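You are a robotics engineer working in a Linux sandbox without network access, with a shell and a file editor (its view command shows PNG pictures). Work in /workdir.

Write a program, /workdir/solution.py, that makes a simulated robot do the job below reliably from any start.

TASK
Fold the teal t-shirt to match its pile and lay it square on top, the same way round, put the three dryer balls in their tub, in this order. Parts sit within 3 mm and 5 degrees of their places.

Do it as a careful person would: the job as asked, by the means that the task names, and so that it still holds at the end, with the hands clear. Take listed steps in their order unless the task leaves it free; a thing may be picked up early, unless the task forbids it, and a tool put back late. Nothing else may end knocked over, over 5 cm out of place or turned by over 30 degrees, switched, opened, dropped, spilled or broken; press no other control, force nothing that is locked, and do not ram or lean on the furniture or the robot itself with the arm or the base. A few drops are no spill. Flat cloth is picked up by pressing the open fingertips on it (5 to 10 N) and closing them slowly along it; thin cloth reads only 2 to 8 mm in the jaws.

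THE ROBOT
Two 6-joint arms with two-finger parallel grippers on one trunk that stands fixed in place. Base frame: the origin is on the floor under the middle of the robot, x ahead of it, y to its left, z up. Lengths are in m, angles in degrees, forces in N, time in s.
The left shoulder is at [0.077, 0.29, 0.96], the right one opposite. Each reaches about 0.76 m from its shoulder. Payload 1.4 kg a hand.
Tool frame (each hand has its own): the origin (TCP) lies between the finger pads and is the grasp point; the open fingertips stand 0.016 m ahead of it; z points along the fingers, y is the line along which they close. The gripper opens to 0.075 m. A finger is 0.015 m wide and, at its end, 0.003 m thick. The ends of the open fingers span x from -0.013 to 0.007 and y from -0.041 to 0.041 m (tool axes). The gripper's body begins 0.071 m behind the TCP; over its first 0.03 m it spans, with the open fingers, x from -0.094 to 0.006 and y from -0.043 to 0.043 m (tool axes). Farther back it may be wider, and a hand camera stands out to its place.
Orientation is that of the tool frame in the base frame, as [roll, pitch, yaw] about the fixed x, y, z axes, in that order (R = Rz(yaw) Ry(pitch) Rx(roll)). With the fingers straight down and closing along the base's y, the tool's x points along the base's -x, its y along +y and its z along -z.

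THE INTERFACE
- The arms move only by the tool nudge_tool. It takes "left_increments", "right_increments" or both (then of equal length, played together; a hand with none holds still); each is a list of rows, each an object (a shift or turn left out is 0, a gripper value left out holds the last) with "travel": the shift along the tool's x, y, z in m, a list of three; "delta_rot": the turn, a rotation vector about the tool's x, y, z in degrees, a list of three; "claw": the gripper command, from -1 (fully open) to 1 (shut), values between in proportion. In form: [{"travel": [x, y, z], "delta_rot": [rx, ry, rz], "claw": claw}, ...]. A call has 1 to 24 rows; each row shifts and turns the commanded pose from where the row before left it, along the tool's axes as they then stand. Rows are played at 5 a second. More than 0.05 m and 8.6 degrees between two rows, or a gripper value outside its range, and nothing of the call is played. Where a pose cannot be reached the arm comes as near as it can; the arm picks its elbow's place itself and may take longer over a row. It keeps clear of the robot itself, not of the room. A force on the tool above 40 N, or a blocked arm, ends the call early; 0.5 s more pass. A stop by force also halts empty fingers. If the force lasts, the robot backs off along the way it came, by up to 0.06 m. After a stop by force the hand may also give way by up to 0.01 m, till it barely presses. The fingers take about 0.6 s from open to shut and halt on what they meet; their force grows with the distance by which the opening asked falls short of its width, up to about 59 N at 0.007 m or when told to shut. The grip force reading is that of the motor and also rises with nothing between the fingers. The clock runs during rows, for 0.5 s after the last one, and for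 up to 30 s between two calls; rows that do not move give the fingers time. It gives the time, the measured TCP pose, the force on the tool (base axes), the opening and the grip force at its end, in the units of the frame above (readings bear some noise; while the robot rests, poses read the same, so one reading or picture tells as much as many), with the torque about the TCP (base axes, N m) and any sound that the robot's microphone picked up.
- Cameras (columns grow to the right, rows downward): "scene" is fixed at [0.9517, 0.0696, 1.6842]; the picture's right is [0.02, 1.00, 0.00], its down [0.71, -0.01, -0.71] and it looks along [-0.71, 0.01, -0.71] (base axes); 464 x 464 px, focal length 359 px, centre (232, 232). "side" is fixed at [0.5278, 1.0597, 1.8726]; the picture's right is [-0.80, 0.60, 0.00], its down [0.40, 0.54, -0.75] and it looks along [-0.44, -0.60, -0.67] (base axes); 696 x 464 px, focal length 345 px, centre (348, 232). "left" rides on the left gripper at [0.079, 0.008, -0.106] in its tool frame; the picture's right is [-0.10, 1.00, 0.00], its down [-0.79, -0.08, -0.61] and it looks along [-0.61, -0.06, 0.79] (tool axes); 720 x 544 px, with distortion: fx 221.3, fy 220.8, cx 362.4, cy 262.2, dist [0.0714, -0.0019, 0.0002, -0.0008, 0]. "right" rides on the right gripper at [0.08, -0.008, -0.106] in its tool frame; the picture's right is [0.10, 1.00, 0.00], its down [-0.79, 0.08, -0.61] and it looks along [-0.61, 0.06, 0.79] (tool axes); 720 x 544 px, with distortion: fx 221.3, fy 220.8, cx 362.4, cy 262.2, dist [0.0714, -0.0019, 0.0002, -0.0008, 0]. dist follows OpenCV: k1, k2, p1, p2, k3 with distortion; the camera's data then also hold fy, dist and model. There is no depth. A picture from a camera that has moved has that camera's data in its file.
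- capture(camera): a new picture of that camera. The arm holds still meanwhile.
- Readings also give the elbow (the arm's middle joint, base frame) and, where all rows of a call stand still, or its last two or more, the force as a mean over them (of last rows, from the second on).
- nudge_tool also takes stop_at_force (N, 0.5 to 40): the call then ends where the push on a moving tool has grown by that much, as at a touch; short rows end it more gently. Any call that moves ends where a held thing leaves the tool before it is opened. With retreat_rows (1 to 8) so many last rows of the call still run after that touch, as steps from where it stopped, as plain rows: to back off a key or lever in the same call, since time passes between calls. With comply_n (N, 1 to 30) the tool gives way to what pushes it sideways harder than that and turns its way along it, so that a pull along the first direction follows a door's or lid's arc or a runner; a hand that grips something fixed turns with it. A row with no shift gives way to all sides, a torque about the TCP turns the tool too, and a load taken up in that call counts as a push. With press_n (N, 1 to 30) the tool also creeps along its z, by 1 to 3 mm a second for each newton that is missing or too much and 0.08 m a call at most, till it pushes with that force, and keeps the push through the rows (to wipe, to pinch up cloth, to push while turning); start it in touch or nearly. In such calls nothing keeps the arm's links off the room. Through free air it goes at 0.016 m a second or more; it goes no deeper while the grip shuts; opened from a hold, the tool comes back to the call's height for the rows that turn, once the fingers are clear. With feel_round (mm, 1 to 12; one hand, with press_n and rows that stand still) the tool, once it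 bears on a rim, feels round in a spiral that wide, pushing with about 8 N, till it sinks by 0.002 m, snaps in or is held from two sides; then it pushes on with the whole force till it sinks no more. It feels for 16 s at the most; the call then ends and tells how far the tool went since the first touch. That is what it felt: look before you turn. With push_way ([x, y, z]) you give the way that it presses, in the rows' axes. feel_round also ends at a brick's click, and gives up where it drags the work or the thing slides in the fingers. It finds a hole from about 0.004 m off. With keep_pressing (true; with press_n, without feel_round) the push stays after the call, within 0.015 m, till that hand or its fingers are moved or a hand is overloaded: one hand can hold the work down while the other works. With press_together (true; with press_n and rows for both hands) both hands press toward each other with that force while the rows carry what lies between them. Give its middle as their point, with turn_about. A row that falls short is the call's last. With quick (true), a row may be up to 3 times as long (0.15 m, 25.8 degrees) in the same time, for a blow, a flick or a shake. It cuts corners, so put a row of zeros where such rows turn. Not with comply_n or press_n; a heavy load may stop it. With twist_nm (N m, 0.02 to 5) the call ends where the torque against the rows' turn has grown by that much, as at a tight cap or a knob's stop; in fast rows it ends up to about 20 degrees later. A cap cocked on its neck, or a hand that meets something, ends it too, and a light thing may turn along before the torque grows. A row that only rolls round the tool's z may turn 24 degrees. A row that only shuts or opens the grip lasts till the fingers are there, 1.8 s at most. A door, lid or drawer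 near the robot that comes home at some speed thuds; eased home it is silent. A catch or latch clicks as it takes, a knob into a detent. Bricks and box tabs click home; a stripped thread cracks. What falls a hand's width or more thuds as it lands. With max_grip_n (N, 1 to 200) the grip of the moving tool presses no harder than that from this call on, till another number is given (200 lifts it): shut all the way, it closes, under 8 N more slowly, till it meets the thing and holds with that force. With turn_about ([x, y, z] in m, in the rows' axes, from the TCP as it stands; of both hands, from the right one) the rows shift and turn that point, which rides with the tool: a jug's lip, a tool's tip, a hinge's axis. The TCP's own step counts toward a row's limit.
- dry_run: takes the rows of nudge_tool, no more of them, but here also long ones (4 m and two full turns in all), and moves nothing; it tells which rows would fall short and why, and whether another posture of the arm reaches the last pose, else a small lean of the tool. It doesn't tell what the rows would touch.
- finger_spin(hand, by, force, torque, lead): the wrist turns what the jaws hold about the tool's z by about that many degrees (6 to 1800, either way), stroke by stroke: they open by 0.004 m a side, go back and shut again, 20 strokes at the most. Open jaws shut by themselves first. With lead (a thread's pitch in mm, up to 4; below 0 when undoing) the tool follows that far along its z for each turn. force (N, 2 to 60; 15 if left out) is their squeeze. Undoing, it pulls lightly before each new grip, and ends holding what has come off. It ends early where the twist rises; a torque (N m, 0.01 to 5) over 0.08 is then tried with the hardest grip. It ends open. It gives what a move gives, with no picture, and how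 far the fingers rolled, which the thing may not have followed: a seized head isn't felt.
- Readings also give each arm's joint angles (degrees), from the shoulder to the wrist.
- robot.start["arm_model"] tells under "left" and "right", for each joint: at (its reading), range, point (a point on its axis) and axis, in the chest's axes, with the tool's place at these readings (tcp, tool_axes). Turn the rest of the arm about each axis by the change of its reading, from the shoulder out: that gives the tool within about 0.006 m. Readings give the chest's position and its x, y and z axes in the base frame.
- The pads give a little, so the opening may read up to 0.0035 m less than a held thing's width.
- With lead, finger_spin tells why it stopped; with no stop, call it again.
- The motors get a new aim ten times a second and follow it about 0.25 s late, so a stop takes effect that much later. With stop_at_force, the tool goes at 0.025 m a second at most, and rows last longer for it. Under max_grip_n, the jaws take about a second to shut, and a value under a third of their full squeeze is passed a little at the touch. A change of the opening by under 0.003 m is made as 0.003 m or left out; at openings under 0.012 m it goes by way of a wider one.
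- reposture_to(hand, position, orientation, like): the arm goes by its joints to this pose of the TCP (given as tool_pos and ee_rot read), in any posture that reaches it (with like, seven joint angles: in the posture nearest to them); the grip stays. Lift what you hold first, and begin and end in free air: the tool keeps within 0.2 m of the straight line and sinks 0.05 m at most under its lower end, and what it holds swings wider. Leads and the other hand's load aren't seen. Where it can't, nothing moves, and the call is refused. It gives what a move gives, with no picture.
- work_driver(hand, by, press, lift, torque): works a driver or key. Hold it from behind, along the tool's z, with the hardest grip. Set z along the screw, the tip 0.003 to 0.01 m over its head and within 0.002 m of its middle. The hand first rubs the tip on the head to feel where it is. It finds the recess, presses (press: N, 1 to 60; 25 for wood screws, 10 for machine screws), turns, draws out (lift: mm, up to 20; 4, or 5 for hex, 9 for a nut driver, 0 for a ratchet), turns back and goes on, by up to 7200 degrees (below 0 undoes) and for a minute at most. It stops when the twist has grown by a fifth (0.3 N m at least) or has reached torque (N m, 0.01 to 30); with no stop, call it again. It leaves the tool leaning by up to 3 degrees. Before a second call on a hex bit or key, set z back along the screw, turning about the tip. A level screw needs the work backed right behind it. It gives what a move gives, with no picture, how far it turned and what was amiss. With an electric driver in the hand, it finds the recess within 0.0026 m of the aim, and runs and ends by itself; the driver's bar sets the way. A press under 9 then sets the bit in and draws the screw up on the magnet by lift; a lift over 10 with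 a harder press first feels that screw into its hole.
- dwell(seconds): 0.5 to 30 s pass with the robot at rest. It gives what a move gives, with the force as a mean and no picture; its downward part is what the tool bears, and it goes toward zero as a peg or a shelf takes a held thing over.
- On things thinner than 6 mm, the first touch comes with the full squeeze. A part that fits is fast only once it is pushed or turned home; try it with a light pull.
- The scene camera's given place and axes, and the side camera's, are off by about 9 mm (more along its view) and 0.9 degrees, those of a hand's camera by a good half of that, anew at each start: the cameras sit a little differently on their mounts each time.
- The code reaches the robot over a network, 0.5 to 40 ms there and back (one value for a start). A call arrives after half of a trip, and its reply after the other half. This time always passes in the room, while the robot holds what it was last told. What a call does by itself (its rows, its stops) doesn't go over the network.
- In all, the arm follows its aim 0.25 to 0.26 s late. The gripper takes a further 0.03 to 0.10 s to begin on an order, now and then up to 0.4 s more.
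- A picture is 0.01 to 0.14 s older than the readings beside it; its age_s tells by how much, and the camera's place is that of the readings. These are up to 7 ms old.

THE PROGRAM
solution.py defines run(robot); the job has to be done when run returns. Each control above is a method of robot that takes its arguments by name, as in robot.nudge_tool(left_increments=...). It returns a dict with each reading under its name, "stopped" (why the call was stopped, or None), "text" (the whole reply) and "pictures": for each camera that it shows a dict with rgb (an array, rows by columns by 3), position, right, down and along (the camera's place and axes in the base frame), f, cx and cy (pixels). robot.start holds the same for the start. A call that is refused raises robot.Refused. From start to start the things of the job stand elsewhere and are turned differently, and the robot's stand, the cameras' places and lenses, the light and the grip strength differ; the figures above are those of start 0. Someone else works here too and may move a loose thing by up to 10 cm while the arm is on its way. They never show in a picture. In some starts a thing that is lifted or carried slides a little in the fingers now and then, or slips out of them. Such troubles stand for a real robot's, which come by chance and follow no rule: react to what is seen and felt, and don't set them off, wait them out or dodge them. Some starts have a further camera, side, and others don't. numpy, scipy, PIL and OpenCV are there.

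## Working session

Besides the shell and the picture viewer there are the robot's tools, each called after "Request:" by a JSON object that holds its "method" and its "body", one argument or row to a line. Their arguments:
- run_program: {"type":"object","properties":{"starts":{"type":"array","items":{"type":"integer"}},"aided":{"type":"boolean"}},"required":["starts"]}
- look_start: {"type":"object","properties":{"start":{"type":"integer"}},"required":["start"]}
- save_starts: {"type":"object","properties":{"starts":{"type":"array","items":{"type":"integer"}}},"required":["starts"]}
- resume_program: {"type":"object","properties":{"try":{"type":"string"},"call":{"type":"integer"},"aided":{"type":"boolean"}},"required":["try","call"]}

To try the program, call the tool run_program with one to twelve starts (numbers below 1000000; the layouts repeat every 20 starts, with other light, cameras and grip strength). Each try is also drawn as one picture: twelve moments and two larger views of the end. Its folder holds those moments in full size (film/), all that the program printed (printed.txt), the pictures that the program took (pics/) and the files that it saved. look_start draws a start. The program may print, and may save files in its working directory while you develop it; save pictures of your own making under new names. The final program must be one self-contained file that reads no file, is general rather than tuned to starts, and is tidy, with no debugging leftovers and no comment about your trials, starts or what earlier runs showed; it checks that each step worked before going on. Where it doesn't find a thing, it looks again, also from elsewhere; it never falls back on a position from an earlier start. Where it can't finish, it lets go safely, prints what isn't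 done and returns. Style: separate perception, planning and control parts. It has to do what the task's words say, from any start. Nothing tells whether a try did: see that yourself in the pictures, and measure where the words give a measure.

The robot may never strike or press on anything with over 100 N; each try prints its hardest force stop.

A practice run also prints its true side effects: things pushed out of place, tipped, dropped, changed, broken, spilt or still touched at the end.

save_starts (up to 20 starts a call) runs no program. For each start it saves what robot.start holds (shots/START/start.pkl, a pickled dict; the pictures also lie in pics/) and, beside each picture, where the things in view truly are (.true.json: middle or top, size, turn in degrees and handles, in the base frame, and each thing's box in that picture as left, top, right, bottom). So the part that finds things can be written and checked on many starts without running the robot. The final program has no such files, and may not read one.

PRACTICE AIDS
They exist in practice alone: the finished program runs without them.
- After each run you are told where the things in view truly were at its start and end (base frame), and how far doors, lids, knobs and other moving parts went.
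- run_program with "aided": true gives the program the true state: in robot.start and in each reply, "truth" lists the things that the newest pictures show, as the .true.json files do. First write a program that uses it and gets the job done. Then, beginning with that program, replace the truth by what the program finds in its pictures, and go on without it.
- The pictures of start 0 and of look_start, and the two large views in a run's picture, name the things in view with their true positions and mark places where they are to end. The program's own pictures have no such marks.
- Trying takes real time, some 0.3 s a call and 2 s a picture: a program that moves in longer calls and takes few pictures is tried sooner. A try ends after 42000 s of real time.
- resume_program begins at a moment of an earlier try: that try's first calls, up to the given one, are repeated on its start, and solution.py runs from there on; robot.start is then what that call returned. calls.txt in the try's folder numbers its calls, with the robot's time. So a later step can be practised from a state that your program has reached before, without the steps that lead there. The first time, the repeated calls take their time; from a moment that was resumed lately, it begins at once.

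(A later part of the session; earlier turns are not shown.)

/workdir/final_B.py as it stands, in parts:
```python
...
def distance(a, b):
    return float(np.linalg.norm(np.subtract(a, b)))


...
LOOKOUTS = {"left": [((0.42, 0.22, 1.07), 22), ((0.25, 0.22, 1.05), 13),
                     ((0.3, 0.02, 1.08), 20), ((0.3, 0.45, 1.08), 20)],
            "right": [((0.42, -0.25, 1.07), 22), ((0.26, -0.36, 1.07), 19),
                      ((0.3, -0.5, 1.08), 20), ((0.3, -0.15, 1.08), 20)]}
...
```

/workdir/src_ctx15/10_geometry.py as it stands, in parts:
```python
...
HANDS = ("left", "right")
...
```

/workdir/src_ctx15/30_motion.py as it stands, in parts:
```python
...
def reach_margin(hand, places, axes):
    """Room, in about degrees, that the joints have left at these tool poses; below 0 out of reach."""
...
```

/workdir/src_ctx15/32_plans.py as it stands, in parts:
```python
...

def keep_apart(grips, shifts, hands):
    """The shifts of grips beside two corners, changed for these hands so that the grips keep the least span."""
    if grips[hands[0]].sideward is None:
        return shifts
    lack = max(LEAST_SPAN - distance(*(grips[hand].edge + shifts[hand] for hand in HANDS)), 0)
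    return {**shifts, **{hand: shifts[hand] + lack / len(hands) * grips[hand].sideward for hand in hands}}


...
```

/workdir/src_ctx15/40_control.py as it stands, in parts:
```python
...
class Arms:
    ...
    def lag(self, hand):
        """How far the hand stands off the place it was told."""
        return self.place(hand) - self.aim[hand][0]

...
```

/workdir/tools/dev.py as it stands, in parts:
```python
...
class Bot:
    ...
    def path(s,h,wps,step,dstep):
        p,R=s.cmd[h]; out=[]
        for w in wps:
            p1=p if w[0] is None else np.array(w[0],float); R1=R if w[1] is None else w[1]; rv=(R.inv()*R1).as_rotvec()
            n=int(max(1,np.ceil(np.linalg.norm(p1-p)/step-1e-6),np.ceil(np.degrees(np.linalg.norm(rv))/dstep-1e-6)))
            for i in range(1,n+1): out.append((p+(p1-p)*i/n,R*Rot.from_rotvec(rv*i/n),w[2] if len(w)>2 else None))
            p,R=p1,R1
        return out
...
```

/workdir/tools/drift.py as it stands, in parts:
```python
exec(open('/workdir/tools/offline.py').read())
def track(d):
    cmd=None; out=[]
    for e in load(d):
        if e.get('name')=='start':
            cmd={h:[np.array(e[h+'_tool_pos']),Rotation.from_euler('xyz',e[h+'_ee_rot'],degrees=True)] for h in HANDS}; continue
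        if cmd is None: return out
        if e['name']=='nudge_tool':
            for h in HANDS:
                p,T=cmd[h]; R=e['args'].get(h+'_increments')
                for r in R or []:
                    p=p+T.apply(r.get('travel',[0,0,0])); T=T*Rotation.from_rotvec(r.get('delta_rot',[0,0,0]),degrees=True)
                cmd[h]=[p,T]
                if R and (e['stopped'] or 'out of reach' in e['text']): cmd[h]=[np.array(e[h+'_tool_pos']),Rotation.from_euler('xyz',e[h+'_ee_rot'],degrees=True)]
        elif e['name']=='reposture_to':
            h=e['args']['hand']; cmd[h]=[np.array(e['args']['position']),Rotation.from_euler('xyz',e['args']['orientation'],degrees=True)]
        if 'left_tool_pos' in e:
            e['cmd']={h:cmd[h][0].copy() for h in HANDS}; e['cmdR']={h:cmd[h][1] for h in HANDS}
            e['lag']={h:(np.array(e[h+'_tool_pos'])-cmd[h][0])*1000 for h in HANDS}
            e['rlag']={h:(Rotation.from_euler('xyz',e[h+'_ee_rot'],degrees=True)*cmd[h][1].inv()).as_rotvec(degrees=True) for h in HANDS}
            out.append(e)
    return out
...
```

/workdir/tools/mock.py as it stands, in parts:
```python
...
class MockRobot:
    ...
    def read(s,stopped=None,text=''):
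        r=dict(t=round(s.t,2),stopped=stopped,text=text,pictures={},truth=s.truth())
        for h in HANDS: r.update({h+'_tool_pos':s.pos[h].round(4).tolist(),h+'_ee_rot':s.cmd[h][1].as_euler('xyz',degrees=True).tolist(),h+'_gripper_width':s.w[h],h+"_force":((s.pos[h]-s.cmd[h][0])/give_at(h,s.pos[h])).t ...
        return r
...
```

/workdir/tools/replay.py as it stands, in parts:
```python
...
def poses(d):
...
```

```bash
cd /workdir; cat > /tmp/a.py <<'E'
exec(open('tools/replay.py').read())
for st in range(136,148):
    P=poses(f'runs/024_start{st}'); print(st)
    for h,i in (('left',1),('right',0)):
      print('   ',h,' '.join('{:.0f}:({:.0f},{:.0f},{:.0f})'.format(p['t'],*(1000*(p['tcp']-LOOKOUTS[h][i][0]))) for p in P if p['hand']==h and p['t']>0 and distance(p['tcp'],LOOKOUTS[h][i][0])<0.06))
E
python /tmp/a.py; diff runs/023_start124/solution.py final_B.py | grep -n "^[<>]" | head -150 | cut -c1-170
```

```text
136
    left 4:(0,0,-0) 19:(0,-2,-2) 75:(1,2,4) 111:(-0,1,-1) 144:(1,2,1) 161:(0,0,1) 178:(-1,1,-0) 203:(-2,1,-0) 214:(0,1,2) 252:(0,1,-1) 323:(1,-2,-0) 380:(-2,1,-2) 414:(2,0,0) 456:(-0,3,0) 497:(-0,0,-0) 529:(-1,1,-0) 570:(1,-0,-0) 605:(-2,2,-1) 634:(-4,-1,0) 650:(-2,2,-1) 666:(-1,1,-1) 692:(-3,0,-1) 704:(-3,1,-0) 736:(-4,1,-2)
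    right 2:(-0,4,3) 245:(0,-0,-1) 290:(-0,0,1) 294:(2,1,-1) 730:(2,-2,1) 766:(-0,1,1) 772:(-0,-4,9) 792:(-0,-2,8) 811:(-0,-3,9) 832:(-0,-3,8)
137
    left 4:(-1,2,-1) 20:(4,-2,-6) 78:(-4,2,4) 113:(1,0,4) 144:(-6,6,4) 161:(-4,2,6) 177:(5,1,-1) 203:(-9,1,-5) 214:(-3,-1,1) 247:(-0,-3,9)
    right 2:(3,-2,-0) 241:(2,0,-0) 282:(1,2,5) 289:(-2,0,9) 308:(-2,-0,-3) 328:(5,-5,13) 348:(5,-7,10)
138
    left 4:(0,2,3) 19:(-3,1,2) 75:(-2,-1,1) 105:(1,1,2) 134:(8,14,-2) 159:(6,15,-1) 185:(6,10,-3) 198:(7,13,2) 234:(10,13,2) 302:(10,15,-3) 358:(9,14,-2) 412:(6,7,3) 468:(8,15,-2) 536:(11,13,1) 600:(5,11,-3) 654:(8,8,-2) 711:(13,19,3) 766:(8,11,4) 821:(11,13,1) 843:(-1,1,3)
    right 2:(-1,-2,-4) 228:(2,2,-5) 266:(-3,2,4) 270:(-9,-0,-1) 878:(5,-3,4) 898:(3,-2,7) 917:(-1,-8,9) 937:(1,-10,13)
139
    left 4:(-2,-0,1) 19:(1,3,-0) 75:(-1,1,1) 107:(-0,0,1) 114:(-0,1,1) 173:(-4,-0,3) 193:(-3,2,1) 258:(-4,1,2) 287:(-4,0,2) 328:(-5,3,4) 357:(-4,1,3) 388:(-3,1,3) 412:(-4,1,1) 438:(-4,3,2) 451:(-6,2,-0) 483:(-6,1,1) 555:(-6,2,1) 584:(-4,0,2) 639:(-5,0,0) 668:(-5,2,4) 704:(-7,2,2) 720:(-6,2,3) 736:(-5,1,1) 761:(-7,1,1) 774:(-4,2,2) 818:(-7,-1,2)
    right 2:(-1,2,0) 477:(-1,0,1) 518:(-0,1,1) 522:(-1,1,-0) 812:(2,1,1) 853:(1,1,3) 859:(0,-3,8) 879:(3,-2,6) 900:(0,-7,9) 920:(1,-2,2)
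140
    left 4:(3,-1,1) 20:(-1,1,2) 78:(-1,2,3) 107:(-1,-2,-1) 139:(3,3,-0) 156:(-3,4,-0) 184:(-0,4,4) 195:(-2,0,0) 234:(0,8,1) 300:(-5,-1,-2) 360:(-1,1,1) 389:(-2,-3,5) 431:(-6,3,2) 464:(-2,-1,5) 494:(-0,2,5) 510:(-2,2,4) 537:(-4,1,3) 549:(-1,-6,-1) 595:(-5,0,-2)
    right 2:(5,0,-1) 227:(1,2,-4) 269:(1,2,2) 273:(3,2,-3) 588:(4,2,0) 624:(-0,1,1) 631:(4,-6,9) 651:(-2,-3,4) 668:(-5,-7,9) 687:(-6,-1,2) 704:(2,-2,3) 724:(4,-8,2)
141
    left 4:(-0,-1,-1) 21:(-6,-1,5) 78:(4,-2,-3) 109:(-2,-0,-2) 140:(1,-0,1) 155:(-5,-0,3) 182:(-4,1,-1) 194:(-7,-3,-3) 237:(-4,2,5)
    right 2:(-3,1,0) 231:(3,-1,-1) 272:(-2,-3,-6) 278:(2,-2,1) 288:(2,-8,0) 308:(7,-3,4) 327:(5,-3,-1) 347:(5,-4,3)
142
    left 4:(0,1,2) 18:(-4,1,5) 73:(-2,1,0) 104:(-1,2,1) 138:(-2,1,1) 168:(7,15,-2) 190:(7,15,-2) 222:(8,16,2) 234:(4,15,7) 277:(5,16,-3) 348:(6,15,1) 405:(11,18,-2) 474:(7,13,-1) 539:(4,-0,-3) 580:(1,2,-4) 621:(1,3,-5) 657:(0,-2,-5) 724:(1,-2,-10) 768:(1,1,-9) 805:(2,-5,-6) 821:(2,-2,-4) 861:(-1,1,-8)
    right 2:(6,3,3) 270:(-2,4,-2) 317:(-1,2,1) 321:(1,3,-3) 866:(2,-23,8) 886:(8,-27,9) 895:(-0,-27,8) 914:(-1,-21,6) 934:(3,-20,2)
143
    left 4:(-1,-0,1) 19:(-3,-0,-0) 76:(0,-0,-2) 107:(-2,2,1) 140:(-2,2,2) 155:(-1,3,-3) 183:(-1,1,-2) 195:(-1,1,-2) 228:(0,1,1) 289:(-3,2,-0) 346:(-2,-1,-1) 376:(-4,0,-1) 417:(-1,2,-3) 450:(-3,-0,-1) 485:(-2,3,-0) 502:(-2,1,-2) 517:(-4,-3,-2) 543:(-0,-5,-4) 555:(1,-2,-3) 598:(-3,0,-0)
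    right 2:(-1,1,0) 221:(0,-0,0) 257:(-1,-0,-1) 262:(0,0,0) 591:(2,-2,1) 636:(1,-1,3) 642:(0,-3,8) 663:(-2,-4,9) 683:(-1,-3,6) 703:(-0,-4,3)
144
    left 4:(0,-3,-2) 20:(2,3,6) 77:(-5,-4,11) 109:(-1,4,7) 137:(-7,5,2) 155:(-3,2,1) 171:(-6,-2,-4) 197:(1,3,-4) 209:(1,-1,1) 272:(-6,6,3) 304:(-2,1,5) 362:(1,5,5) 401:(-9,5,3) 459:(-1,1,0) 497:(-3,2,1) 552:(2,1,-1) 582:(0,-2,5) 638:(-3,1,-3) 674:(-10,-3,1) 709:(2,2,-1) 739:(-0,-2,4) 772:(-4,3,4) 829:(-5,4,2) 863:(3,-1,3)
    right 2:(3,0,1) 869:(-3,-1,10) 889:(-4,1,8) 908:(1,1,11) 928:(-2,-3,10)
145
    left 4:(-2,2,4) 19:(-1,0,-1) 74:(-4,2,0) 111:(2,-1,-2) 168:(-3,-0,6) 198:(-3,-0,3) 236:(-6,-1,-1) 266:(-1,-2,5) 297:(-3,-0,2) 314:(-5,3,-1) 340:(-2,0,-4) 352:(-2,-1,-1) 384:(0,2,-2)
    right 2:(-2,1,-0) 378:(1,-1,-2) 417:(-1,3,-1) 424:(-4,-2,2) 443:(2,-7,10) 462:(-1,-1,5) 481:(-3,-1,2)
146
    left 4:(-1,3,-0) 19:(-2,2,1) 76:(-1,2,2) 105:(0,0,2) 136:(1,2,4) 152:(1,-0,2) 183:(1,1,3) 195:(-0,0,1) 227:(1,-1,3)
    right 2:(1,4,1) 221:(5,0,-2) 261:(2,0,-1) 267:(2,0,8) 287:(1,-1,4) 306:(5,-1,9) 325:(-2,-2,9)
147
    left 4:(-4,1,5) 18:(-7,-2,-2) 75:(6,-4,-6) 106:(-1,4,1) 134:(3,22,-2) 159:(5,16,-2) 177:(3,19,-4) 202:(6,18,-4) 233:(1,21,-1) 261:(2,16,-2) 327:(4,21,-3) 357:(5,19,-4) 411:(4,13,-4) 471:(10,13,-2) 499:(-2,11,3) 523:(1,12,5) 553:(4,11,2) 613:(3,8,-6) 642:(4,11,-3) 683:(6,8,-3) 722:(2,15,-1) 750:(-2,18,9) 781:(2,20,-1) 809:(-3,9,-9) 830:(4,19,-0) 845:(8,24,-3) 865:(0,22,-3) 887:(-1,17,3) 908:(-1,21,-2)
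    right 2:(-4,2,-0) 914:(-1,-9,12) 933:(1,-7,12) 952:(-8,2,16) 971:(-4,-9,14)
2:> SETBACKS = (Trouble, IndexError, ValueError)  # the last two come of measuring an outline that lacks the part looked for
3:> 
4:> 
6:<         self.lens = np.array([[picture["f"], 0, picture["cx"]], [0, picture.get("fy", picture["f"]), picture["cy"]], [0, 0, 1]])
8:>         self.lens = np.array([[picture["f"], 0, picture["cx"]],
9:>                               [0, picture.get("fy", picture["f"]), picture["cy"]], [0, 0, 1]])
11:<         return flat * (1 + self.dist[0] * square + self.dist[1] * square ** 2) * self.lens.diagonal()[:2] + self.lens[:2, 2]
13:>         bent = flat * (1 + self.dist[0] * square + self.dist[1] * square ** 2)
14:>         return bent * self.lens.diagonal()[:2] + self.lens[:2, 2]
16:<         cv2.fillPoly(mask, [np.round((np.asarray(corners) - self.low)[:, ::-1] / self.step * 8).astype(np.int32)], 1, shift=3)
18:>         eighths = np.round((np.asarray(corners) - self.low)[:, ::-1] / self.step * 8).astype(np.int32)
19:>         cv2.fillPoly(mask, [eighths], 1, shift=3)
21:<     """The top's height, its near and left edges, where its free part ends on the right, and the board that lies there."""
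23:>     """The top's height, its near and left edges, where its free part ends on the right, and the board there."""
25:<     """A teal thing from above: the cells that it covers, those of its white print, the cells in sight, and its height."""
27:>     """A teal thing from above: the cells that it covers, those of its white print, those in sight, its height."""
29:< def find_cloths(views, height, grid=WORK_AREA, least_area=0.008, within=True):
30:<     """The teal things, largest first, as far as they lie within the given cells."""
32:> def find_cloths(views, height, grid=WORK_AREA, least_area=0.008, within=True, near=0.0):
33:>     """The teal things within the given cells, largest first. What is white short of near is the floor."""
35:<         if rim.any() and dyed[rim].mean() > 0.4 and patch.sum() * grid.step ** 2 < 0.012:
37:>         on_table = places_of(grid, patch)[:, 0].mean() > near + 0.01
38:>         if on_table and rim.any() and dyed[rim].mean() > 0.4 and patch.sum() * grid.step ** 2 < 0.012:
40:<     white = seen & hull_of(grid, np.any(wood, axis=0)) & (red > -0.12) & (red < 0.3) & (blue > -0.095) & (rgb[..., 1] > 30)
42:>     white = (red > -0.12) & (red < 0.3) & (blue > -0.095) & (rgb[..., 1] > 30)
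43:>     white &= seen & hull_of(grid, np.any(wood, axis=0))
45:<     return replace(body, middle=body.place(np.quantile(along[np.abs(across) < 0.09], 0.998) + 0.002 - body.length / 2, 0))
47:>     collar = np.quantile(along[np.abs(across) < 0.09], 0.998) + 0.002
48:>     return replace(body, middle=body.place(collar - body.length / 2, 0))
50:<     """How far the points of the shirt's outline lie from the middle line, on one side and between two heights above the hem."""
52:>     """How far the outline's points lie from the middle line, on one side and between two heights above the hem."""
54:<     """How far along outward the cloth's side lies from a place at its end, close by the corner; None if not in sight."""
56:>     """How far along outward the cloth's side lies from a place at its end, by the corner; None if not in sight."""
58:<     """How far the cloth in these cells seems shifted between two sightings beyond what is known, and the share that still differs."""
60:>     """The cloth's shift in these cells between two sightings, beyond what is known; and the share that differs."""
62:< def find_fold(before, close, body, side):
63:<     """The shoulder_edge in a close sighting, taken relative to the parts of the outline that are as they were before."""
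64:<     along, across = np.moveaxis(body.local(close.grid.points(0)), -1, 0)
65:<     unchanged = morph(close.grid, close.mask, cv2.MORPH_GRADIENT, 0.012) & (along > 0) & (side * across < 0.08)
66:<     shift = find_shift(before, close, unchanged, 0.03)[0]
67:<     return shoulder_edge(close, replace(body, middle=body.middle + shift), side)
68:< 
69:< 
71:<     return {hand: (np.column_stack([np.interp(ticks, clock, column) for column in places.T]), Slerp(clock, turns)(ticks))
73:>     return {hand: (np.column_stack([np.interp(ticks, clock, column) for column in places.T]),
74:>                    Slerp(clock, turns)(ticks))
76:<     margin = np.minimum(reach_margin(hand, places - [0, 0, 0.012], axes), reach_margin(hand, places + [0, 0, above], axes))
78:>     margin = np.min([reach_margin(hand, places + [0, 0, rise], axes) for rise in (-0.012, above)], axis=0)
80:<     lean, slant = np.degrees(np.arccos(np.clip(-axes[:, 2, 2], -1, 1))), np.degrees(np.arcsin(np.abs(axes[:, 2, 1]).clip(0, 1)))
82:>     lean = np.degrees(np.arccos(np.clip(-axes[:, 2, 2], -1, 1)))
83:>     slant = np.degrees(np.arcsin(np.abs(axes[:, 2, 1]).clip(0, 1)))
85:< CORNER_ROOM, LEAST_SPAN = 0.015, 0.152  # of the grips at an end of the narrow shirt: from its sides, and from each other
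87:> CORNER_ROOM, LEAST_SPAN = 0.015, 0.152  # of the grips at an end of the narrow shirt: from its sides, from each other
89:> LOW_ARC = ((0.16, 0.37), (0.4, 0.68), (0.63, 0.4), (0.95, 0.28), (1.0, 0.0))
91:<     grips = [grip_along(cloth, body.place(body.local(corner)[0] + up, 0), outward, bite=0.024) for up in np.arange(0.036, 0.12, 0.008)]
93:>     grips = [grip_along(cloth, body.place(body.local(corner)[0] + up, 0), outward, bite=0.024)
94:>              for up in np.arange(0.036, 0.12, 0.008)]
96:<     slide: float  # how far they move on while its low end comes down; if but little, that end dips below the table's edge
98:>     slide: float  # how far they move on while its low end comes down; if but little, it dips below the table's edge
100:<                 spread.clearance(point) > least and distance(grip.edge, spread.place(point)) < astray for point, grip, least in pair):
102:>                 spread.clearance(point) > least and distance(grip.edge, spread.place(point)) < astray
103:>                 for point, grip, least in pair):
105:<     """The side, across an open body, that is on the wearer's right. The left hand must hold it to lay the shirt front down."""
107:>     """The wearer's right side, across an open body. The left hand must hold it to lay the shirt front down."""
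109:<     """Grips for the left hand at the wearer's right hem corner if the body lies open, else at the tip that the right hand held."""
111:>     """Grips for the left hand: at the wearer's right hem corner if the body lies open, else at the right tip."""
113:<                               sideward=-SIDE[hand] * left_of(box.way), like=attitude(heading_of(box.way) + 85 * SIDE[hand], END_LEAN),
114:<                               **pinch)]
116:>                               sideward=-SIDE[hand] * left_of(box.way),
117:>                               like=attitude(heading_of(box.way) + 85 * SIDE[hand], END_LEAN), **pinch)]
119:<     """The shifts of grips beside two corners, those of these hands changed so that the grips lie the least span apart."""
121:>     """The shifts of grips beside two corners, changed for these hands so that the grips keep the least span."""
123:<     """The attitude to tell a hand so that its jaws stand level, when it was told one attitude and is seen in another."""
125:>     """The attitude to tell a hand so that its jaws stand level, if it was told one and is seen in another."""
127:<     return np.interp(distance(place[:2], SHOULDER[hand][:2]), (0.22, 0.3, 0.38, 0.45, 0.62), (0.0007, 0.0013, 0.0023, 0.003, 0.0045))
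129:>     reach = distance(place[:2], SHOULDER[hand][:2])
130:>     return np.interp(reach, (0.22, 0.3, 0.38, 0.45, 0.62), (0.0007, 0.0013, 0.0023, 0.003, 0.0045))
132:<     """How far an edge that lies this far from the middle line must be carried for its fold to lie on a line nearer to it."""
134:>     """How far an edge at this reach from the middle line must be carried for its fold to lie on a nearer line."""
136:<             self.send({hand: rows[hand][first:first + MOST_ROWS] for hand in rows}, **({"quick": True} if quick else {}))
138:>             batch = {hand: rows[hand][first:first + MOST_ROWS] for hand in rows}
139:>             self.send(batch, **({"quick": True} if quick else {}))
141:<                     self.send({hand: [{"travel": self.aim[hand][1].inv().apply((back + (0, 0, 1)) * height / 5).tolist()}] * 5})
143:>                     step = self.aim[hand][1].inv().apply((back + (0, 0, 1)) * height / 5)
144:>                     self.send({hand: [{"travel": step.tolist()}] * 5})
146:<                       orientation=turn.as_euler("xyz", degrees=True).tolist(), like=self.robot.start[f"{hand}_joint angles"])
148:>                       orientation=turn.as_euler("xyz", degrees=True).tolist(),
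149:>                       like=self.robot.start[f"{hand}_joint angles"])
151:< LOOKOUTS = {"left": [((0.42, 0.22, 1.07), 22), ((0.25, 0.22, 1.05), 13), ((0.3, 0.02, 1.08), 20), ((0.3, 0.45, 1.08), 20)],
152:<             "right": [((0.42, -0.25, 1.07), 22), ((0.26, -0.36, 1.07), 19), ((0.3, -0.5, 1.08), 20), ((0.3, -0.15, 1.08), 20)]}
154:> LOOKOUTS = {"left": [((0.42, 0.22, 1.07), 22), ((0.25, 0.22, 1.05), 13),
155:>                      ((0.3, 0.02, 1.08), 20), ((0.3, 0.45, 1.08), 20)],
156:>             "right": [((0.42, -0.25, 1.07), 22), ((0.26, -0.36, 1.07), 19),
157:>                       ((0.3, -0.5, 1.08), 20), ((0.3, -0.15, 1.08), 20)]}
159:<         self.start_views = {hand: View(robot.start["pictures"][hand], arms.place(hand), arms.turn(hand), arms.opening(hand))
160:<                             for hand in HANDS}
162:>         self.start_views = {hand: View(robot.start["pictures"][hand], arms.place(hand), arms.turn(hand),
163:>                                        arms.opening(hand)) for hand in HANDS}
165:<         """What finder makes of a hand's views from its usual lookouts or, failing that, from more of them; else None."""
167:>         """What finder makes of a hand's views from its usual lookouts or, failing that, from more; else None."""
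169:<             self.arms.move({hand: [(LOOKOUTS[hand][index][0], attitude(0, LOOKOUTS[hand][index][1]))] for hand in HANDS},
171:>             poses = {hand: LOOKOUTS[hand][index] for hand in HANDS}
172:>             self.arms.move({hand: [(place, attitude(0, lean))] for hand, (place, lean) in poses.items()},
174:<         cloths = find_cloths(views, self.table.height + thickness, within=self.table.cells(WORK_AREA) & beside_pile)
176:>         cloths = find_cloths(views, self.table.height + thickness, within=self.table.cells(WORK_AREA) & beside_pile,
177:>                              near=self.table.near)
179:<         """The part of a sighting of the shirt that lies around a place, as a closer view shows it; None if it does not."""
181:>         """The part of a sighting that lies around a place, as a closer view shows it; None if it does not."""
183:<         return next(iter(find_cloths([view], cloth.height, grid, 0.0005, within)), None)
185:>         return next(iter(find_cloths([view], cloth.height, grid, 0.0005, within, self.table.near)), None)
187:<         """Bring each hand over the first of its grips that it can get at; gives these grips and the attitudes, by hand."""
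189:>         """Bring each hand over the first of its grips that it can get at; gives these grips and the attitudes."""
191:<             self.arms.move({hand: [(self.over(grip, turn, height), turn) for height in (0.15, HOVER)]}, (0.6, 0.3), grip.opening)
193:>             path = [(self.over(grip, turn, height), turn) for height in (0.15, HOVER)]
194:>             self.arms.move({hand: path}, (0.6, 0.3), grip.opening)
196:<         arms.move({hand: [(place + (0, 0, 0.018), turn), place - (0, 0, 0.003), place - (0, 0, depths[hand]) - creep_at(hand, place)]
198:>         arms.move({hand: [(place + (0, 0, 0.018), turn), place - (0, 0, 0.003),
199:>                           place - (0, 0, depths[hand]) - creep_at(hand, place)]
201:<         """Take the cloth with each hand at one of its grips; gives the places of this sighting that the hands then hold."""
203:>         """Take the cloth with each hand at one of its grips; gives the places of this sighting that they hold."""
205:<                 shifts[hand], turns[hand] = self.scout.shift_at(view, cloth, grips[hand]), levelled(turns[hand], view.turn)
207:>                 shifts[hand] = self.scout.shift_at(view, cloth, grips[hand])
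208:>                 turns[hand] = levelled(turns[hand], view.turn)
210:<             self.press({hand: (self.over(replace(grips[hand], edge=grips[hand].edge + shifts[hand]), turns[hand], 0), turns[hand])
211:<                         for hand in amiss})
213:>             shifted = {hand: replace(grips[hand], edge=grips[hand].edge + shifts[hand]) for hand in amiss}
214:>             self.press({hand: (self.over(shifted[hand], turns[hand], 0), turns[hand]) for hand in amiss})
216:<         """Take the holding hands along the first route that they can go: stations, each a place for every hand's fingertips."""
218:>         """Take the holding hands along the first route that they can go: stations of their fingertips' places."""
220:<                              for place in (at(middle, high), at(spot, high), at(spot, table.height + 0.09))] for high in highs),
221:<                            0.3, self.headings())
223:>                              for place in (at(middle, high), at(spot, high), at(spot, table.height + 0.09))]
224:>                             for high in highs), 0.3, self.headings())
226:<         """Hang the shirt from the left hand and draw it out along the table, which leaves its lowest tip at the far end."""
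228:>         """Hang the shirt from the left hand and draw it out along the table, its lowest tip trailing last."""
230:<         first, last = np.array([table.near + 0.12, table.right + 0.02]), np.array([table.near + 0.19, table.left - 0.06])
232:>         first = np.array([table.near + 0.12, table.right + 0.02])
233:>         last = np.array([table.near + 0.19, table.left - 0.06])
235:<         """Draw the hands apart, about a middle and square to a way, until the cloth between them is taut; gives their span."""
237:>         """Draw the hands apart, about a middle and square to a way, until the cloth is taut; gives their span."""
239:<         middle, span, skew = (left + right) / 2, (left - right) @ left_of(way), (grips["left"][0].edge - grips["right"][0].edge) @ way
241:>         middle, span = (left + right) / 2, (left - right) @ left_of(way)
242:>         skew = (grips["left"][0].edge - grips["right"][0].edge) @ way
244:<         middle = np.array([table.near + 0.14, table.right + max(laying.side, HANGING_SIDE), table.height + laying.depth + 0.06])
246:>         middle = np.array([table.near + 0.14, table.right + max(laying.side, HANGING_SIDE),
247:>                            table.height + laying.depth + 0.06])
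249:<         first = self.carry(([station(start, max(laying.side, HANGING_SIDE), depth + 0.04)] for start in starts), 0.15, headings)[0]
251:>         first = self.carry(([station(start, max(laying.side, HANGING_SIDE), depth + 0.04)] for start in starts),
252:>                            0.15, headings)[0]
254:<         last = self.carry(([station(start + laying.slide, side, depth - 0.04), station(end - 0.04, side, 0.07), station(end, side, 0.02)]
```

```bash
cd /workdir; cat > /tmp/c.py <<'E'
src=open('tools/drift.py').read().split("if __name__")[0]; exec(src)
for d in sorted(glob.glob('runs/0[12]*_start*')):
    if not os.path.exists(d+'/log.pkl'): continue
    try: E=track(d)
    except Exception as x: continue
    for i,e in enumerate(E):
        if e['name']=='reposture_to': print(d,'reposture',e['t'],e['args']['hand'],{h:e['lag'][h].round() for h in HANDS},[E[k]['lag'][e['args']['hand']].round() for k in range(i+1,min(i+4,len(E)))]); continue
        if e['name']=='nudge_tool' and (e['stopped'] or 'out of reach' in e['text']):
            H=[h for h in HANDS if e['args'].get(h+'_increments')]
            print(d,e['t'],H,len(e['args'][H[0]+'_increments']),e.get('stack',[])[-5:-2],str(e['stopped'])[:130], [l[:60] for l in e['text'].split('\n') if 'out of reach' in l])
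            for h in HANDS:
                later=[x['lag'][h].round().astype(int).tolist() for x in E[i+1:] if x['name']=='dwell' and x['cmd'][h][2]>1.0][:4]
                print('      ',h,'lag before',E[i-1]['lag'][h].round(),'later',later)
E
python /tmp/c.py 2>&1 | cut -c1-260 | tail -120
```

```text
runs/010_start11 25.8 ['left'] 1 ['new', 'pinch', 'grip'] stopped in row 1 (left hand): the held thing left the tool; the commanded pose is now the measured one []
       left lag before [ 3. -1.  9.] later [[-1, -2, -4], [-3, 1, -2], [1, -9, -1], [-2, -2, -2]]
       right lag before [-3.  2.  0.] later [[-3, 2, 0], [-3, 2, 0], [-3, 2, 0], [-2, 2, -2]]
runs/010_start11 179.4 ['right'] 7 ['new', 'press', 'move'] None ['right hand out of reach, approached as far as the arm can: r']
       left lag before [-4. -3.  2.] later [[0, -5, -6], [-2, 0, -2], [0, -6, 1], [-1, 1, 1]]
       right lag before [-4.  1.  2.] later [[-3, -1, 0], [-3, 0, 0], [-3, 0, 0], [-3, 3, -4]]
runs/015_start40 130.2 ['left', 'right'] 1 ['new', 'let_go', 'grip'] None ['left hand out of reach, approached as far as the arm can: ro']
       left lag before [-4. -7. -1.] later [[6, 7, -4], [7, 10, 0], [9, 11, 0], [8, 13, 2]]
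       right lag before [-6. 10.  6.] later [[-4, 6, 9], [-4, 7, 9], [-4, 7, 9], [-4, 7, 9]]
runs/015_start47 68.5 ['left', 'right'] 1 ['new', 'let_go', 'grip'] None ['left hand out of reach, approached as far as the arm can: ro']
       left lag before [-3. -7. -2.] later [[6, 3, 0], [4, 7, 4], [5, 7, 2], [5, 9, 2]]
       right lag before [-3.  9.  6.] later [[3, -1, 1], [3, -1, 1], [1, -2, 2], [1, -2, 2]]
runs/016_start61 530.9 ['left'] 9 ['new', 'carry', 'move'] stopped in row 5 (left hand): the held thing left the tool; the commanded pose is now the measured one []
       left lag before [24.  1. 37.] later [[2, -4, 1], [0, 0, 2], [-2, -1, 7], [-1, -1, 0]]
       right lag before [-1.  1. -1.] later [[0, 0, -1], [0, 0, -1], [0, 0, -1], [0, 0, -1]]
runs/016_start62 239.9 ['left'] 9 ['new', 'carry', 'move'] stopped in row 5 (left hand): the held thing left the tool; the commanded pose is now the measured one []
       left lag before [28. -2. 38.] later [[-4, -2, 2], [-3, 0, 1], [1, -6, 8], [1, -2, 4]]
       right lag before [-0. -1. -1.] later [[0, -1, -1], [0, -1, -1], [0, -1, -1], [3, 5, -4]]
runs/016_start62 370.6 ['left', 'right'] 1 ['new', 'let_go', 'grip'] None ['right hand out of reach, approached as far as the arm can: r']
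       left lag before [-0. -5.  0.] later [[-5, -9, -15], [0, -7, -19], [6, -8, -15], [3, -11, -20]]
       right lag before [-1.  7.  5.] later [[7, -14, -6], [6, -14, -6], [6, -20, -7], [6, -20, -7]]
runs/016_start65 176.5 ['left'] 1 ['new', 'pinch', 'grip'] stopped in row 1 (left hand): the held thing left the tool; the commanded pose is now the measured one []
       left lag before [14. -4. 35.] later [[1, 0, 0], [3, 2, 0], [5, -3, 0], [2, 0, 3]]
       right lag before [-2.  4.  6.] later [[-2, 4, 6], [-2, 4, 6], [-2, 4, 6], [-2, 4, 6]]
runs/021_start107 99.5 ['left', 'right'] 1 ['new', 'let_go', 'grip'] None ['left hand out of reach, approached as far as the arm can: ro']
       left lag before [-3. -7. -2.] later [[7, 7, 4], [2, 10, 3], [1, 8, 7], [3, 9, 4]]
       right lag before [-3. 10.  4.] later [[-1, 4, 7], [-1, 4, 7], [1, 1, 1], [1, 1, 1]]
runs/021_start107 250.6 ['left', 'right'] 1 ['new', 'let_go', 'grip'] None ['left hand out of reach, approached as far as the arm can: ro']
       left lag before [9. 0. 9.] later [[-4, 11, 5], [-4, 11, 5]]
       right lag before [-4. 11.  1.] later [[3, 2, -6], [-1, 2, -7]]
runs/023_start127 278.1 ['left', 'right'] 1 ['let_go', 'new', 'grip'] None ['left hand out of reach, approached as far as the arm can: ro']
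       left lag before [ 4. -4. 10.] later [[-4, 11, -14], [-4, 11, -14], [-4, 11, -14], [-4, 11, -14]]
       right lag before [-0.  6.  2.] later [[4, -1, -5], [3, 1, 1], [4, -5, 5], [0, -5, -2]]
```

```bash
cd /workdir; cat > /tmp/c.py <<'E'
src=open('tools/drift.py').read().split("if __name__")[0]; exec(src)
exec(src.split('\n',1)[1].replace('def track','def keep').replace("(e['stopped'] or 'out of reach' in e['text'])","e['stopped']"))
for d in ('010_start11','015_start40','015_start47','016_start62','021_start107','023_start127'):
    E=track('runs/'+d); K=keep('runs/'+d)
    for i,e in enumerate(E):
        if e['name']=='nudge_tool' and 'out of reach' in e['text']:
            print(d,e['t'],[l for l in e['text'].split('\n') if 'out of reach' in l])
            for h in HANDS:
                print('   ',h,'cmd',K[i]['cmd'][h],'margin',round(float(reach_margin(h,K[i]['cmd'][h],K[i]['cmdR'][h].as_matrix())),1),'joints',e[h+'_joint angles'],'before',E[i-1][h+'_joint angles'])
                print('       lag(keep) before',K[i-1]['lag'][h].round(),'at',K[i]['lag'][h].round(),K[i]['rlag'][h].round(1),'next',[K[k]['lag'][h].round().tolist() for k in (i+1,i+2)])
                for X,n in ((E,'reset'),(K,'keep')):
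                    print('       later',n,[x['lag'][h].round().astype(int).tolist() for x in X[i+1:] if x['name']=='dwell' and x['cmd'][h][2]>1.0][:14:2])
E
python /tmp/c.py 2>&1 | cut -c1-260
```

```text
010_start11 179.4 ["right hand out of reach, approached as far as the arm can: row 2 (row 2: the arm would meet the robot's body; short by 0.01 m and 1.0 degrees)"]
    left cmd [0.407 0.538 0.775] margin 35.9 joints [-30.5, 51.1, 0.0, 78.1, 51.6, 90.5, -38.4] before [-30.4, 51.1, 0.0, 78.1, 51.6, 90.5, -38.4]
       lag(keep) before [-4. -3.  2.] at [-4. -3.  2.] [ 0.   1.  -0.2] next [[-3.0, -2.0, 3.0], [-1.0, -2.0, -3.0]]
       later reset [[0, -5, -6], [0, -6, 1], [-1, -3, -3], [-1, -3, -4], [1, -4, -2]]
       later keep [[0, -5, -6], [0, -6, 1], [-1, -3, -3], [-1, -3, -4], [1, -4, -2]]
    right cmd [0.267 0.099 0.736] margin 40.1 joints [68.2, 50.2, 0.0, 77.5, 49.3, 90.7, -66.6] before [66.4, 49.1, 0.0, 69.4, 61.5, 89.8, -68.2]
       lag(keep) before [-4.  1.  2.] at [-1.  1. 51.] [-0.1  1.2 -0.2] next [[-1.0, 1.0, 51.0], [-1.0, 1.0, 51.0]]
       later reset [[-3, -1, 0], [-3, 0, 0], [-2, -1, -2], [-4, 0, 6], [-2, -3, -3], [-2, -3, -3], [-2, -3, -3]]
       later keep [[0, 1, 52], [0, 2, 52], [0, 1, 58], [2, -2, 49], [2, -2, 49], [2, -1, 49], [3, 1, 58]]
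015_start40 130.2 ["left hand out of reach, approached as far as the arm can: row 1 (row 1: the arm can't take that pose from this posture; short by 0.0 m and 3.0 degrees)"]
    left cmd [0.633 0.453 0.777] margin 1.7 joints [-16.0, 73.4, 0.0, 36.2, 47.1, 87.4, 18.3] before [-16.2, 73.8, 0.0, 35.0, 46.6, 88.5, 18.3]
       lag(keep) before [-4. -7. -1.] at [ -9. -13.  -4.] [-2.4  2.1 -1.1] next [[8.0, 1.0, -1.0], [7.0, 2.0, -2.0]]
       later reset [[6, 7, -4], [9, 11, 0], [5, 11, 3], [8, 11, 3], [7, 10, 9], [7, 10, 0], [8, 12, 2]]
       later keep [[3, 10, 10], [6, 13, 13], [2, 14, 16], [5, 14, 16], [4, 13, 22], [4, 13, 13], [5, 15, 16]]
    right cmd [0.629 0.096 0.772] margin 3.1 joints [31.1, 79.4, 0.0, 39.0, 12.4, 85.9, 72.8] before [31.5, 79.4, 0.0, 39.1, 13.1, 86.1, 72.7]
       lag(keep) before [-6. 10.  6.] at [-2.  8.  8.] [ 1.3 -0.7  1. ] next [[0.0, 0.0, 1.0], [-4.0, 2.0, 3.0]]
       later reset [[-4, 6, 9], [-4, 7, 9], [-4, 7, 9], [-4, 7, 8], [-5, 7, 8], [-5, 7, 8], [-4, 7, 8]]
       later keep [[-2, 2, 3], [-2, 2, 3], [-2, 2, 2], [-2, 2, 2], [-2, 2, 1], [-2, 2, 1], [-2, 2, 1]]
015_start47 68.5 ["left hand out of reach, approached as far as the arm can: row 1 (row 1: the arm can't take that pose from this posture; short by 0.0 m and 3.0 degrees)"]
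    left cmd [0.574 0.548 0.776] margin 4.8 joints [-21.6, 70.4, 0.0, 42.1, 52.0, 88.9, -56.7] before [-21.5, 70.4, 0.0, 42.1, 51.0, 90.3, -56.7]
       lag(keep) before [-3. -7. -2.] at [ -6. -11.  -4.] [-3.   1.4 -0.7] next [[3.0, 3.0, -3.0], [3.0, 3.0, -3.0]]
       later reset [[6, 3, 0], [5, 7, 2], [5, 6, 8], [7, 9, 1], [8, 8, 4], [7, 8, 5], [5, 9, 6]]
       later keep [[4, 9, 17], [3, 13, 18], [2, 12, 24], [5, 15, 17], [6, 14, 20], [4, 14, 21], [3, 15, 22]]
    right cmd [0.573 0.006 0.777] margin 2.4 joints [30.7, 72.2, 0.0, 37.8, 41.5, 89.6, 5.3] before [30.9, 71.7, 0.0, 38.5, 40.8, 88.9, 5.3]
       lag(keep) before [-3.  9.  6.] at [-2.  5.  4.] [ 0.6 -0.3  0.2] next [[2.0, -1.0, -2.0], [1.0, -1.0, -0.0]]
       later reset [[3, -1, 1], [1, -2, 2], [4, -1, 2], [4, -1, 2], [4, -1, 2], [4, -1, 1], [4, -1, 1]]
       later keep [[1, -1, 0], [0, -2, 1], [3, -1, 1], [3, -1, 1], [3, -1, 1], [2, -1, 0], [2, -1, 0]]
016_start62 370.6 ["right hand out of reach, approached as far as the arm can: row 1 (row 1: the arm can't take that pose from this posture; short by 0.0 m and 3.0 degrees)"]
    left cmd [0.572 0.556 0.775] margin 3.0 joints [-22.1, 72.7, 0.0, 37.3, 56.1, 88.7, -66.2] before [-22.1, 72.9, 0.0, 36.7, 55.4, 89.8, -66.1]
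       lag(keep) before [-0. -5.  0.] at [ -3. -10.  -2.] [-2.9  1.  -0.8] next [[5.0, 3.0, 4.0], [5.0, 2.0, 3.0]]
       later reset [[-5, -9, -15], [6, -8, -15], [6, -9, -19], [6, -9, -11], [5, -15, -9], [-2, -5, -15], [4, -8, -19]]
       later keep [[-8, -2, 2], [2, -2, 3], [3, -2, -1], [3, -3, 7], [2, -8, 9], [-5, 1, 2], [1, -1, -2]]
    right cmd [0.574 0.008 0.776] margin 2.5 joints [28.5, 72.1, 0.0, 39.8, 40.7, 86.3, 42.0] before [28.1, 72.3, 0.0, 38.7, 41.8, 87.5, 41.8]
       lag(keep) before [-1.  7.  5.] at [-5. 13.  3.] [ 2.6 -0.2  1.3] next [[-1.0, -10.0, -3.0], [10.0, -21.0, -18.0]]
       later reset [[7, -14, -6], [6, -20, -7], [4, -12, -7], [6, -14, -3], [3, -16, -7], [3, -16, -7], [3, -16, -8]]
       later keep [[9, -21, -20], [8, -27, -21], [6, -20, -21], [9, -21, -17], [6, -23, -22], [6, -23, -22], [5, -23, -22]]
021_start107 99.5 ["left hand out of reach, approached as far as the arm can: row 1 (row 1: the arm can't take that pose from this posture; short by 0.0 m and 3.0 degrees)"]
    left cmd [0.666 0.457 0.775] margin 1.4 joints [-9.7, 75.0, 0.0, 37.1, 45.6, 88.8, -91.0] before [-9.8, 75.1, 0.0, 36.7, 45.0, 90.3, -91.2]
       lag(keep) before [-3. -7. -2.] at [ -5. -14.  -6.] [-3.1  1.1 -1.3] next [[3.0, 5.0, 0.0], [3.0, 4.0, -0.0]]
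       later reset [[7, 7, 4], [1, 8, 7], [3, 5, 6], [2, 2, 5], [4, 13, 12], [4, 12, 1], [5, 10, 5]]
       later keep [[2, 14, 15], [-3, 15, 19], [-1, 13, 18], [-2, 9, 16], [0, 21, 23], [6, 21, 1], [1, 17, 16]]
    right cmd [0.664 0.039 0.771] margin 2.4 joints [25.1, 81.4, 0.0, 34.8, 17.8, 86.4, 79.6] before [25.7, 81.1, 0.0, 35.5, 17.2, 86.4, 79.6]
       lag(keep) before [-3. 10.  4.] at [1. 4. 3.] [0.5 0.1 0.4] next [[2.0, 0.0, -5.0], [3.0, 3.0, 8.0]]
       later reset [[-1, 4, 7], [1, 1, 1], [1, 1, 1], [1, 1, 0], [0, -2, -3], [0, -2, -3], [-6, -1, -2]]
       later keep [[3, 3, 8], [5, 0, 2], [5, 0, 1], [5, 0, 1], [4, -3, -2], [4, -3, -2], [-3, -2, 0]]
021_start107 250.6 ["left hand out of reach, approached as far as the arm can: row 1 (row 1: the arm can't take that pose from this posture; short by 0.0 m and 3.0 degrees)"]
    left cmd [ 0.301 -0.281  0.769] margin -2.3 joints [67.9, 67.4, 0.0, 42.5, 31.0, 84.8, -12.2] before [68.1, 67.3, 0.0, 42.6, 32.1, 84.9, -12.2]
       lag(keep) before [-11.  -5.  50.] at [-9. -8. 52.] [-6.4 -0.7 -1.2] next [[-13.0, 19.0, 34.0], [0.0, 33.0, -29.0]]
       later reset [[-4, 11, 5]]
       later keep [[0, 33, -27]]
    right cmd [ 0.289 -0.509  0.818] margin 15.0 joints [-46.9, 20.2, 0.0, 119.0, 46.1, 65.6, -101.1] before [-46.5, 20.1, 0.0, 119.2, 46.5, 65.2, -101.4]
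       lag(keep) before [ 0. 12.  1.] at [-1.  8.  1.] [1.6 0.2 0.1] next [[2.0, 4.0, -3.0], [1.0, 3.0, -3.0]]
       later reset [[3, 2, -6]]
       later keep [[3, 3, 2]]
023_start127 278.1 ["left hand out of reach, approached as far as the arm can: row 1 (row 1: the arm can't take that pose from this posture; short by 0.0 m and 3.0 degrees)"]
    left cmd [ 0.269 -0.302  0.814] margin 4.8 joints [70.4, 67.4, 0.0, 42.9, 26.7, 88.5, -7.2] before [70.5, 67.3, 0.0, 43.5, 27.2, 87.9, -6.7]
       lag(keep) before [ 4. -4. 10.] at [ 9. -6. 13.] [-2.4 -2.6  0.5] next [[-7.0, 5.0, 2.0], [-12.0, 15.0, -32.0]]
       later reset [[-4, 11, -14], [-4, 11, -14], [-4, 11, -14], [-3, 11, -13], [-3, 11, -13], [-3, 11, -13], [-3, 11, -13]]
       later keep [[-13, 15, -32], [-12, 15, -32], [-12, 15, -32], [-12, 15, -31], [-12, 15, -31], [-12, 15, -31], [-12, 15, -31]]
    right cmd [ 0.302 -0.494  0.818] margin 15.2 joints [-43.4, 20.3, 0.0, 118.5, 45.9, 65.8, -101.3] before [-43.4, 20.2, 0.0, 118.5, 46.5, 65.8, -101.4]
       lag(keep) before [-0.  6.  2.] at [1. 4. 2.] [ 0.5 -0.3  0.4] next [[4.0, 2.0, -3.0], [3.0, 1.0, -3.0]]
       later reset [[4, -1, -5], [4, -5, 5], [1, 0, 7], [-1, -4, 2], [2, 4, 3]]
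       later keep [[2, 1, -1], [2, -2, 10], [-2, 2, 12], [-3, -1, 7], [0, 6, 7]]
```

```bash
cd /workdir; cat > /tmp/c.py <<'E'
src=open('tools/drift.py').read().split("if __name__")[0]; exec(src)
old="                if R and (e['stopped'] or 'out of reach' in e['text']): cmd[h]="
exec(src.split('\n',1)[1].replace('def track','def hyp').replace(old,"""                if R and len(R)==1 and not e['stopped'] and 'out of reach' in e['text']:
                    if h+' hand out of reach' in e['text']: cmd[h][1]=Rotation.from_euler('xyz',e[h+'_ee_rot'],degrees=True)
                elif R and (e['stopped'] or 'out of reach' in e['text']): cmd[h]="""))
for d in ('015_start40','015_start47','016_start62','021_start107','023_start127'):
    K=hyp('runs/'+d)
    for i,e in enumerate(K):
        if e['name']=='nudge_tool' and 'out of reach' in e['text']:
            print(d,e['t'],[l[:10] for l in e['text'].split('\n') if 'out of reach' in l])
            for h in HANDS:
                f=lambda X:(np.mean([x['lag'][h] for x in X if x['name']=='dwell' and x['cmd'][h][2]>1.0],axis=0).round(1),np.mean([x['rlag'][h] for x in X if x['name']=='dwell' and x['cmd'][h][2]>1.0],axis=0).round(1))
                print('    ',h,'mean lag before',*f(K[:i]),'after',*f(K[i+1:]))
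E
python /tmp/c.py 2>&1 | cut -c1-260
```

```text
015_start40 130.2 ['left hand ']
     left mean lag before [-0.3 -0.2  0.3] [-0.1 -0.  -0.2] after [-1.7 -2.1 -2.1] [-0.  -0.1 -0. ]
     right mean lag before [-1.3  1.1  1.6] [-0.2 -0.   0. ] after [-1.4  1.4  1.5] [-0.1  0.1 -0. ]
015_start47 68.5 ['left hand ']
     left mean lag before [-0.6  0.7  0.7] [-0.1  0.1 -0.1] after [-1.1 -2.9 -0.1] [ 0.3 -0.1  0.1]
     right mean lag before [ 0.4 -0.4  0.3] [-0.  -0.4 -0. ] after [ 1.6 -0.6 -0. ] [-0.5 -0.3 -0.1]
016_start62 370.6 ['right hand']
     left mean lag before [-0.7 -0.8  1.2] [-0.3 -0.3 -0.3] after [-0.5 -0.9  1.5] [-0.3 -0.5 -0.4]
     right mean lag before [-0.  -0.9 -0.1] [-0.2 -0.2 -0. ] after [-1.4 -2.2 -3.7] [-0.4 -0.5 -0.2]
021_start107 99.5 ['left hand ']
     left mean lag before [ 1.4 -2.  -2.2] [-0.2 -0.2 -0.1] after [-1.1 -5.2 -0.3] [ 0.5 -0.5  0.1]
     right mean lag before [ 2.2 -1.1  2.2] [-0.3 -0.3 -0. ] after [2.5 0.5 0.7] [-0.2 -0.  -0.2]
021_start107 250.6 ['left hand ']
     left mean lag before [-0.7 -4.1 -1.8] [ 0.2 -0.5  0. ] after [ 3.  -6.1  9.8] [1.5 0.3 0.2]
     right mean lag before [ 2.4 -0.3  1.3] [-0.3 -0.1 -0.2] after [1.4 3.  0.1] [ 0.  -0.1  0.2]
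023_start127 278.1 ['left hand ']
     left mean lag before [-2.2  1.4  2.1] [-0.2 -0.1 -0.1] after [5.2 4.7 0. ] [ 0.2  0.3 -0.1]
     right mean lag before [ 0.  -2.3 -0. ] [-0.4 -0.3 -0.1] after [-0.7  0.3  4.8] [-0.2 -0.9 -0.3]
```

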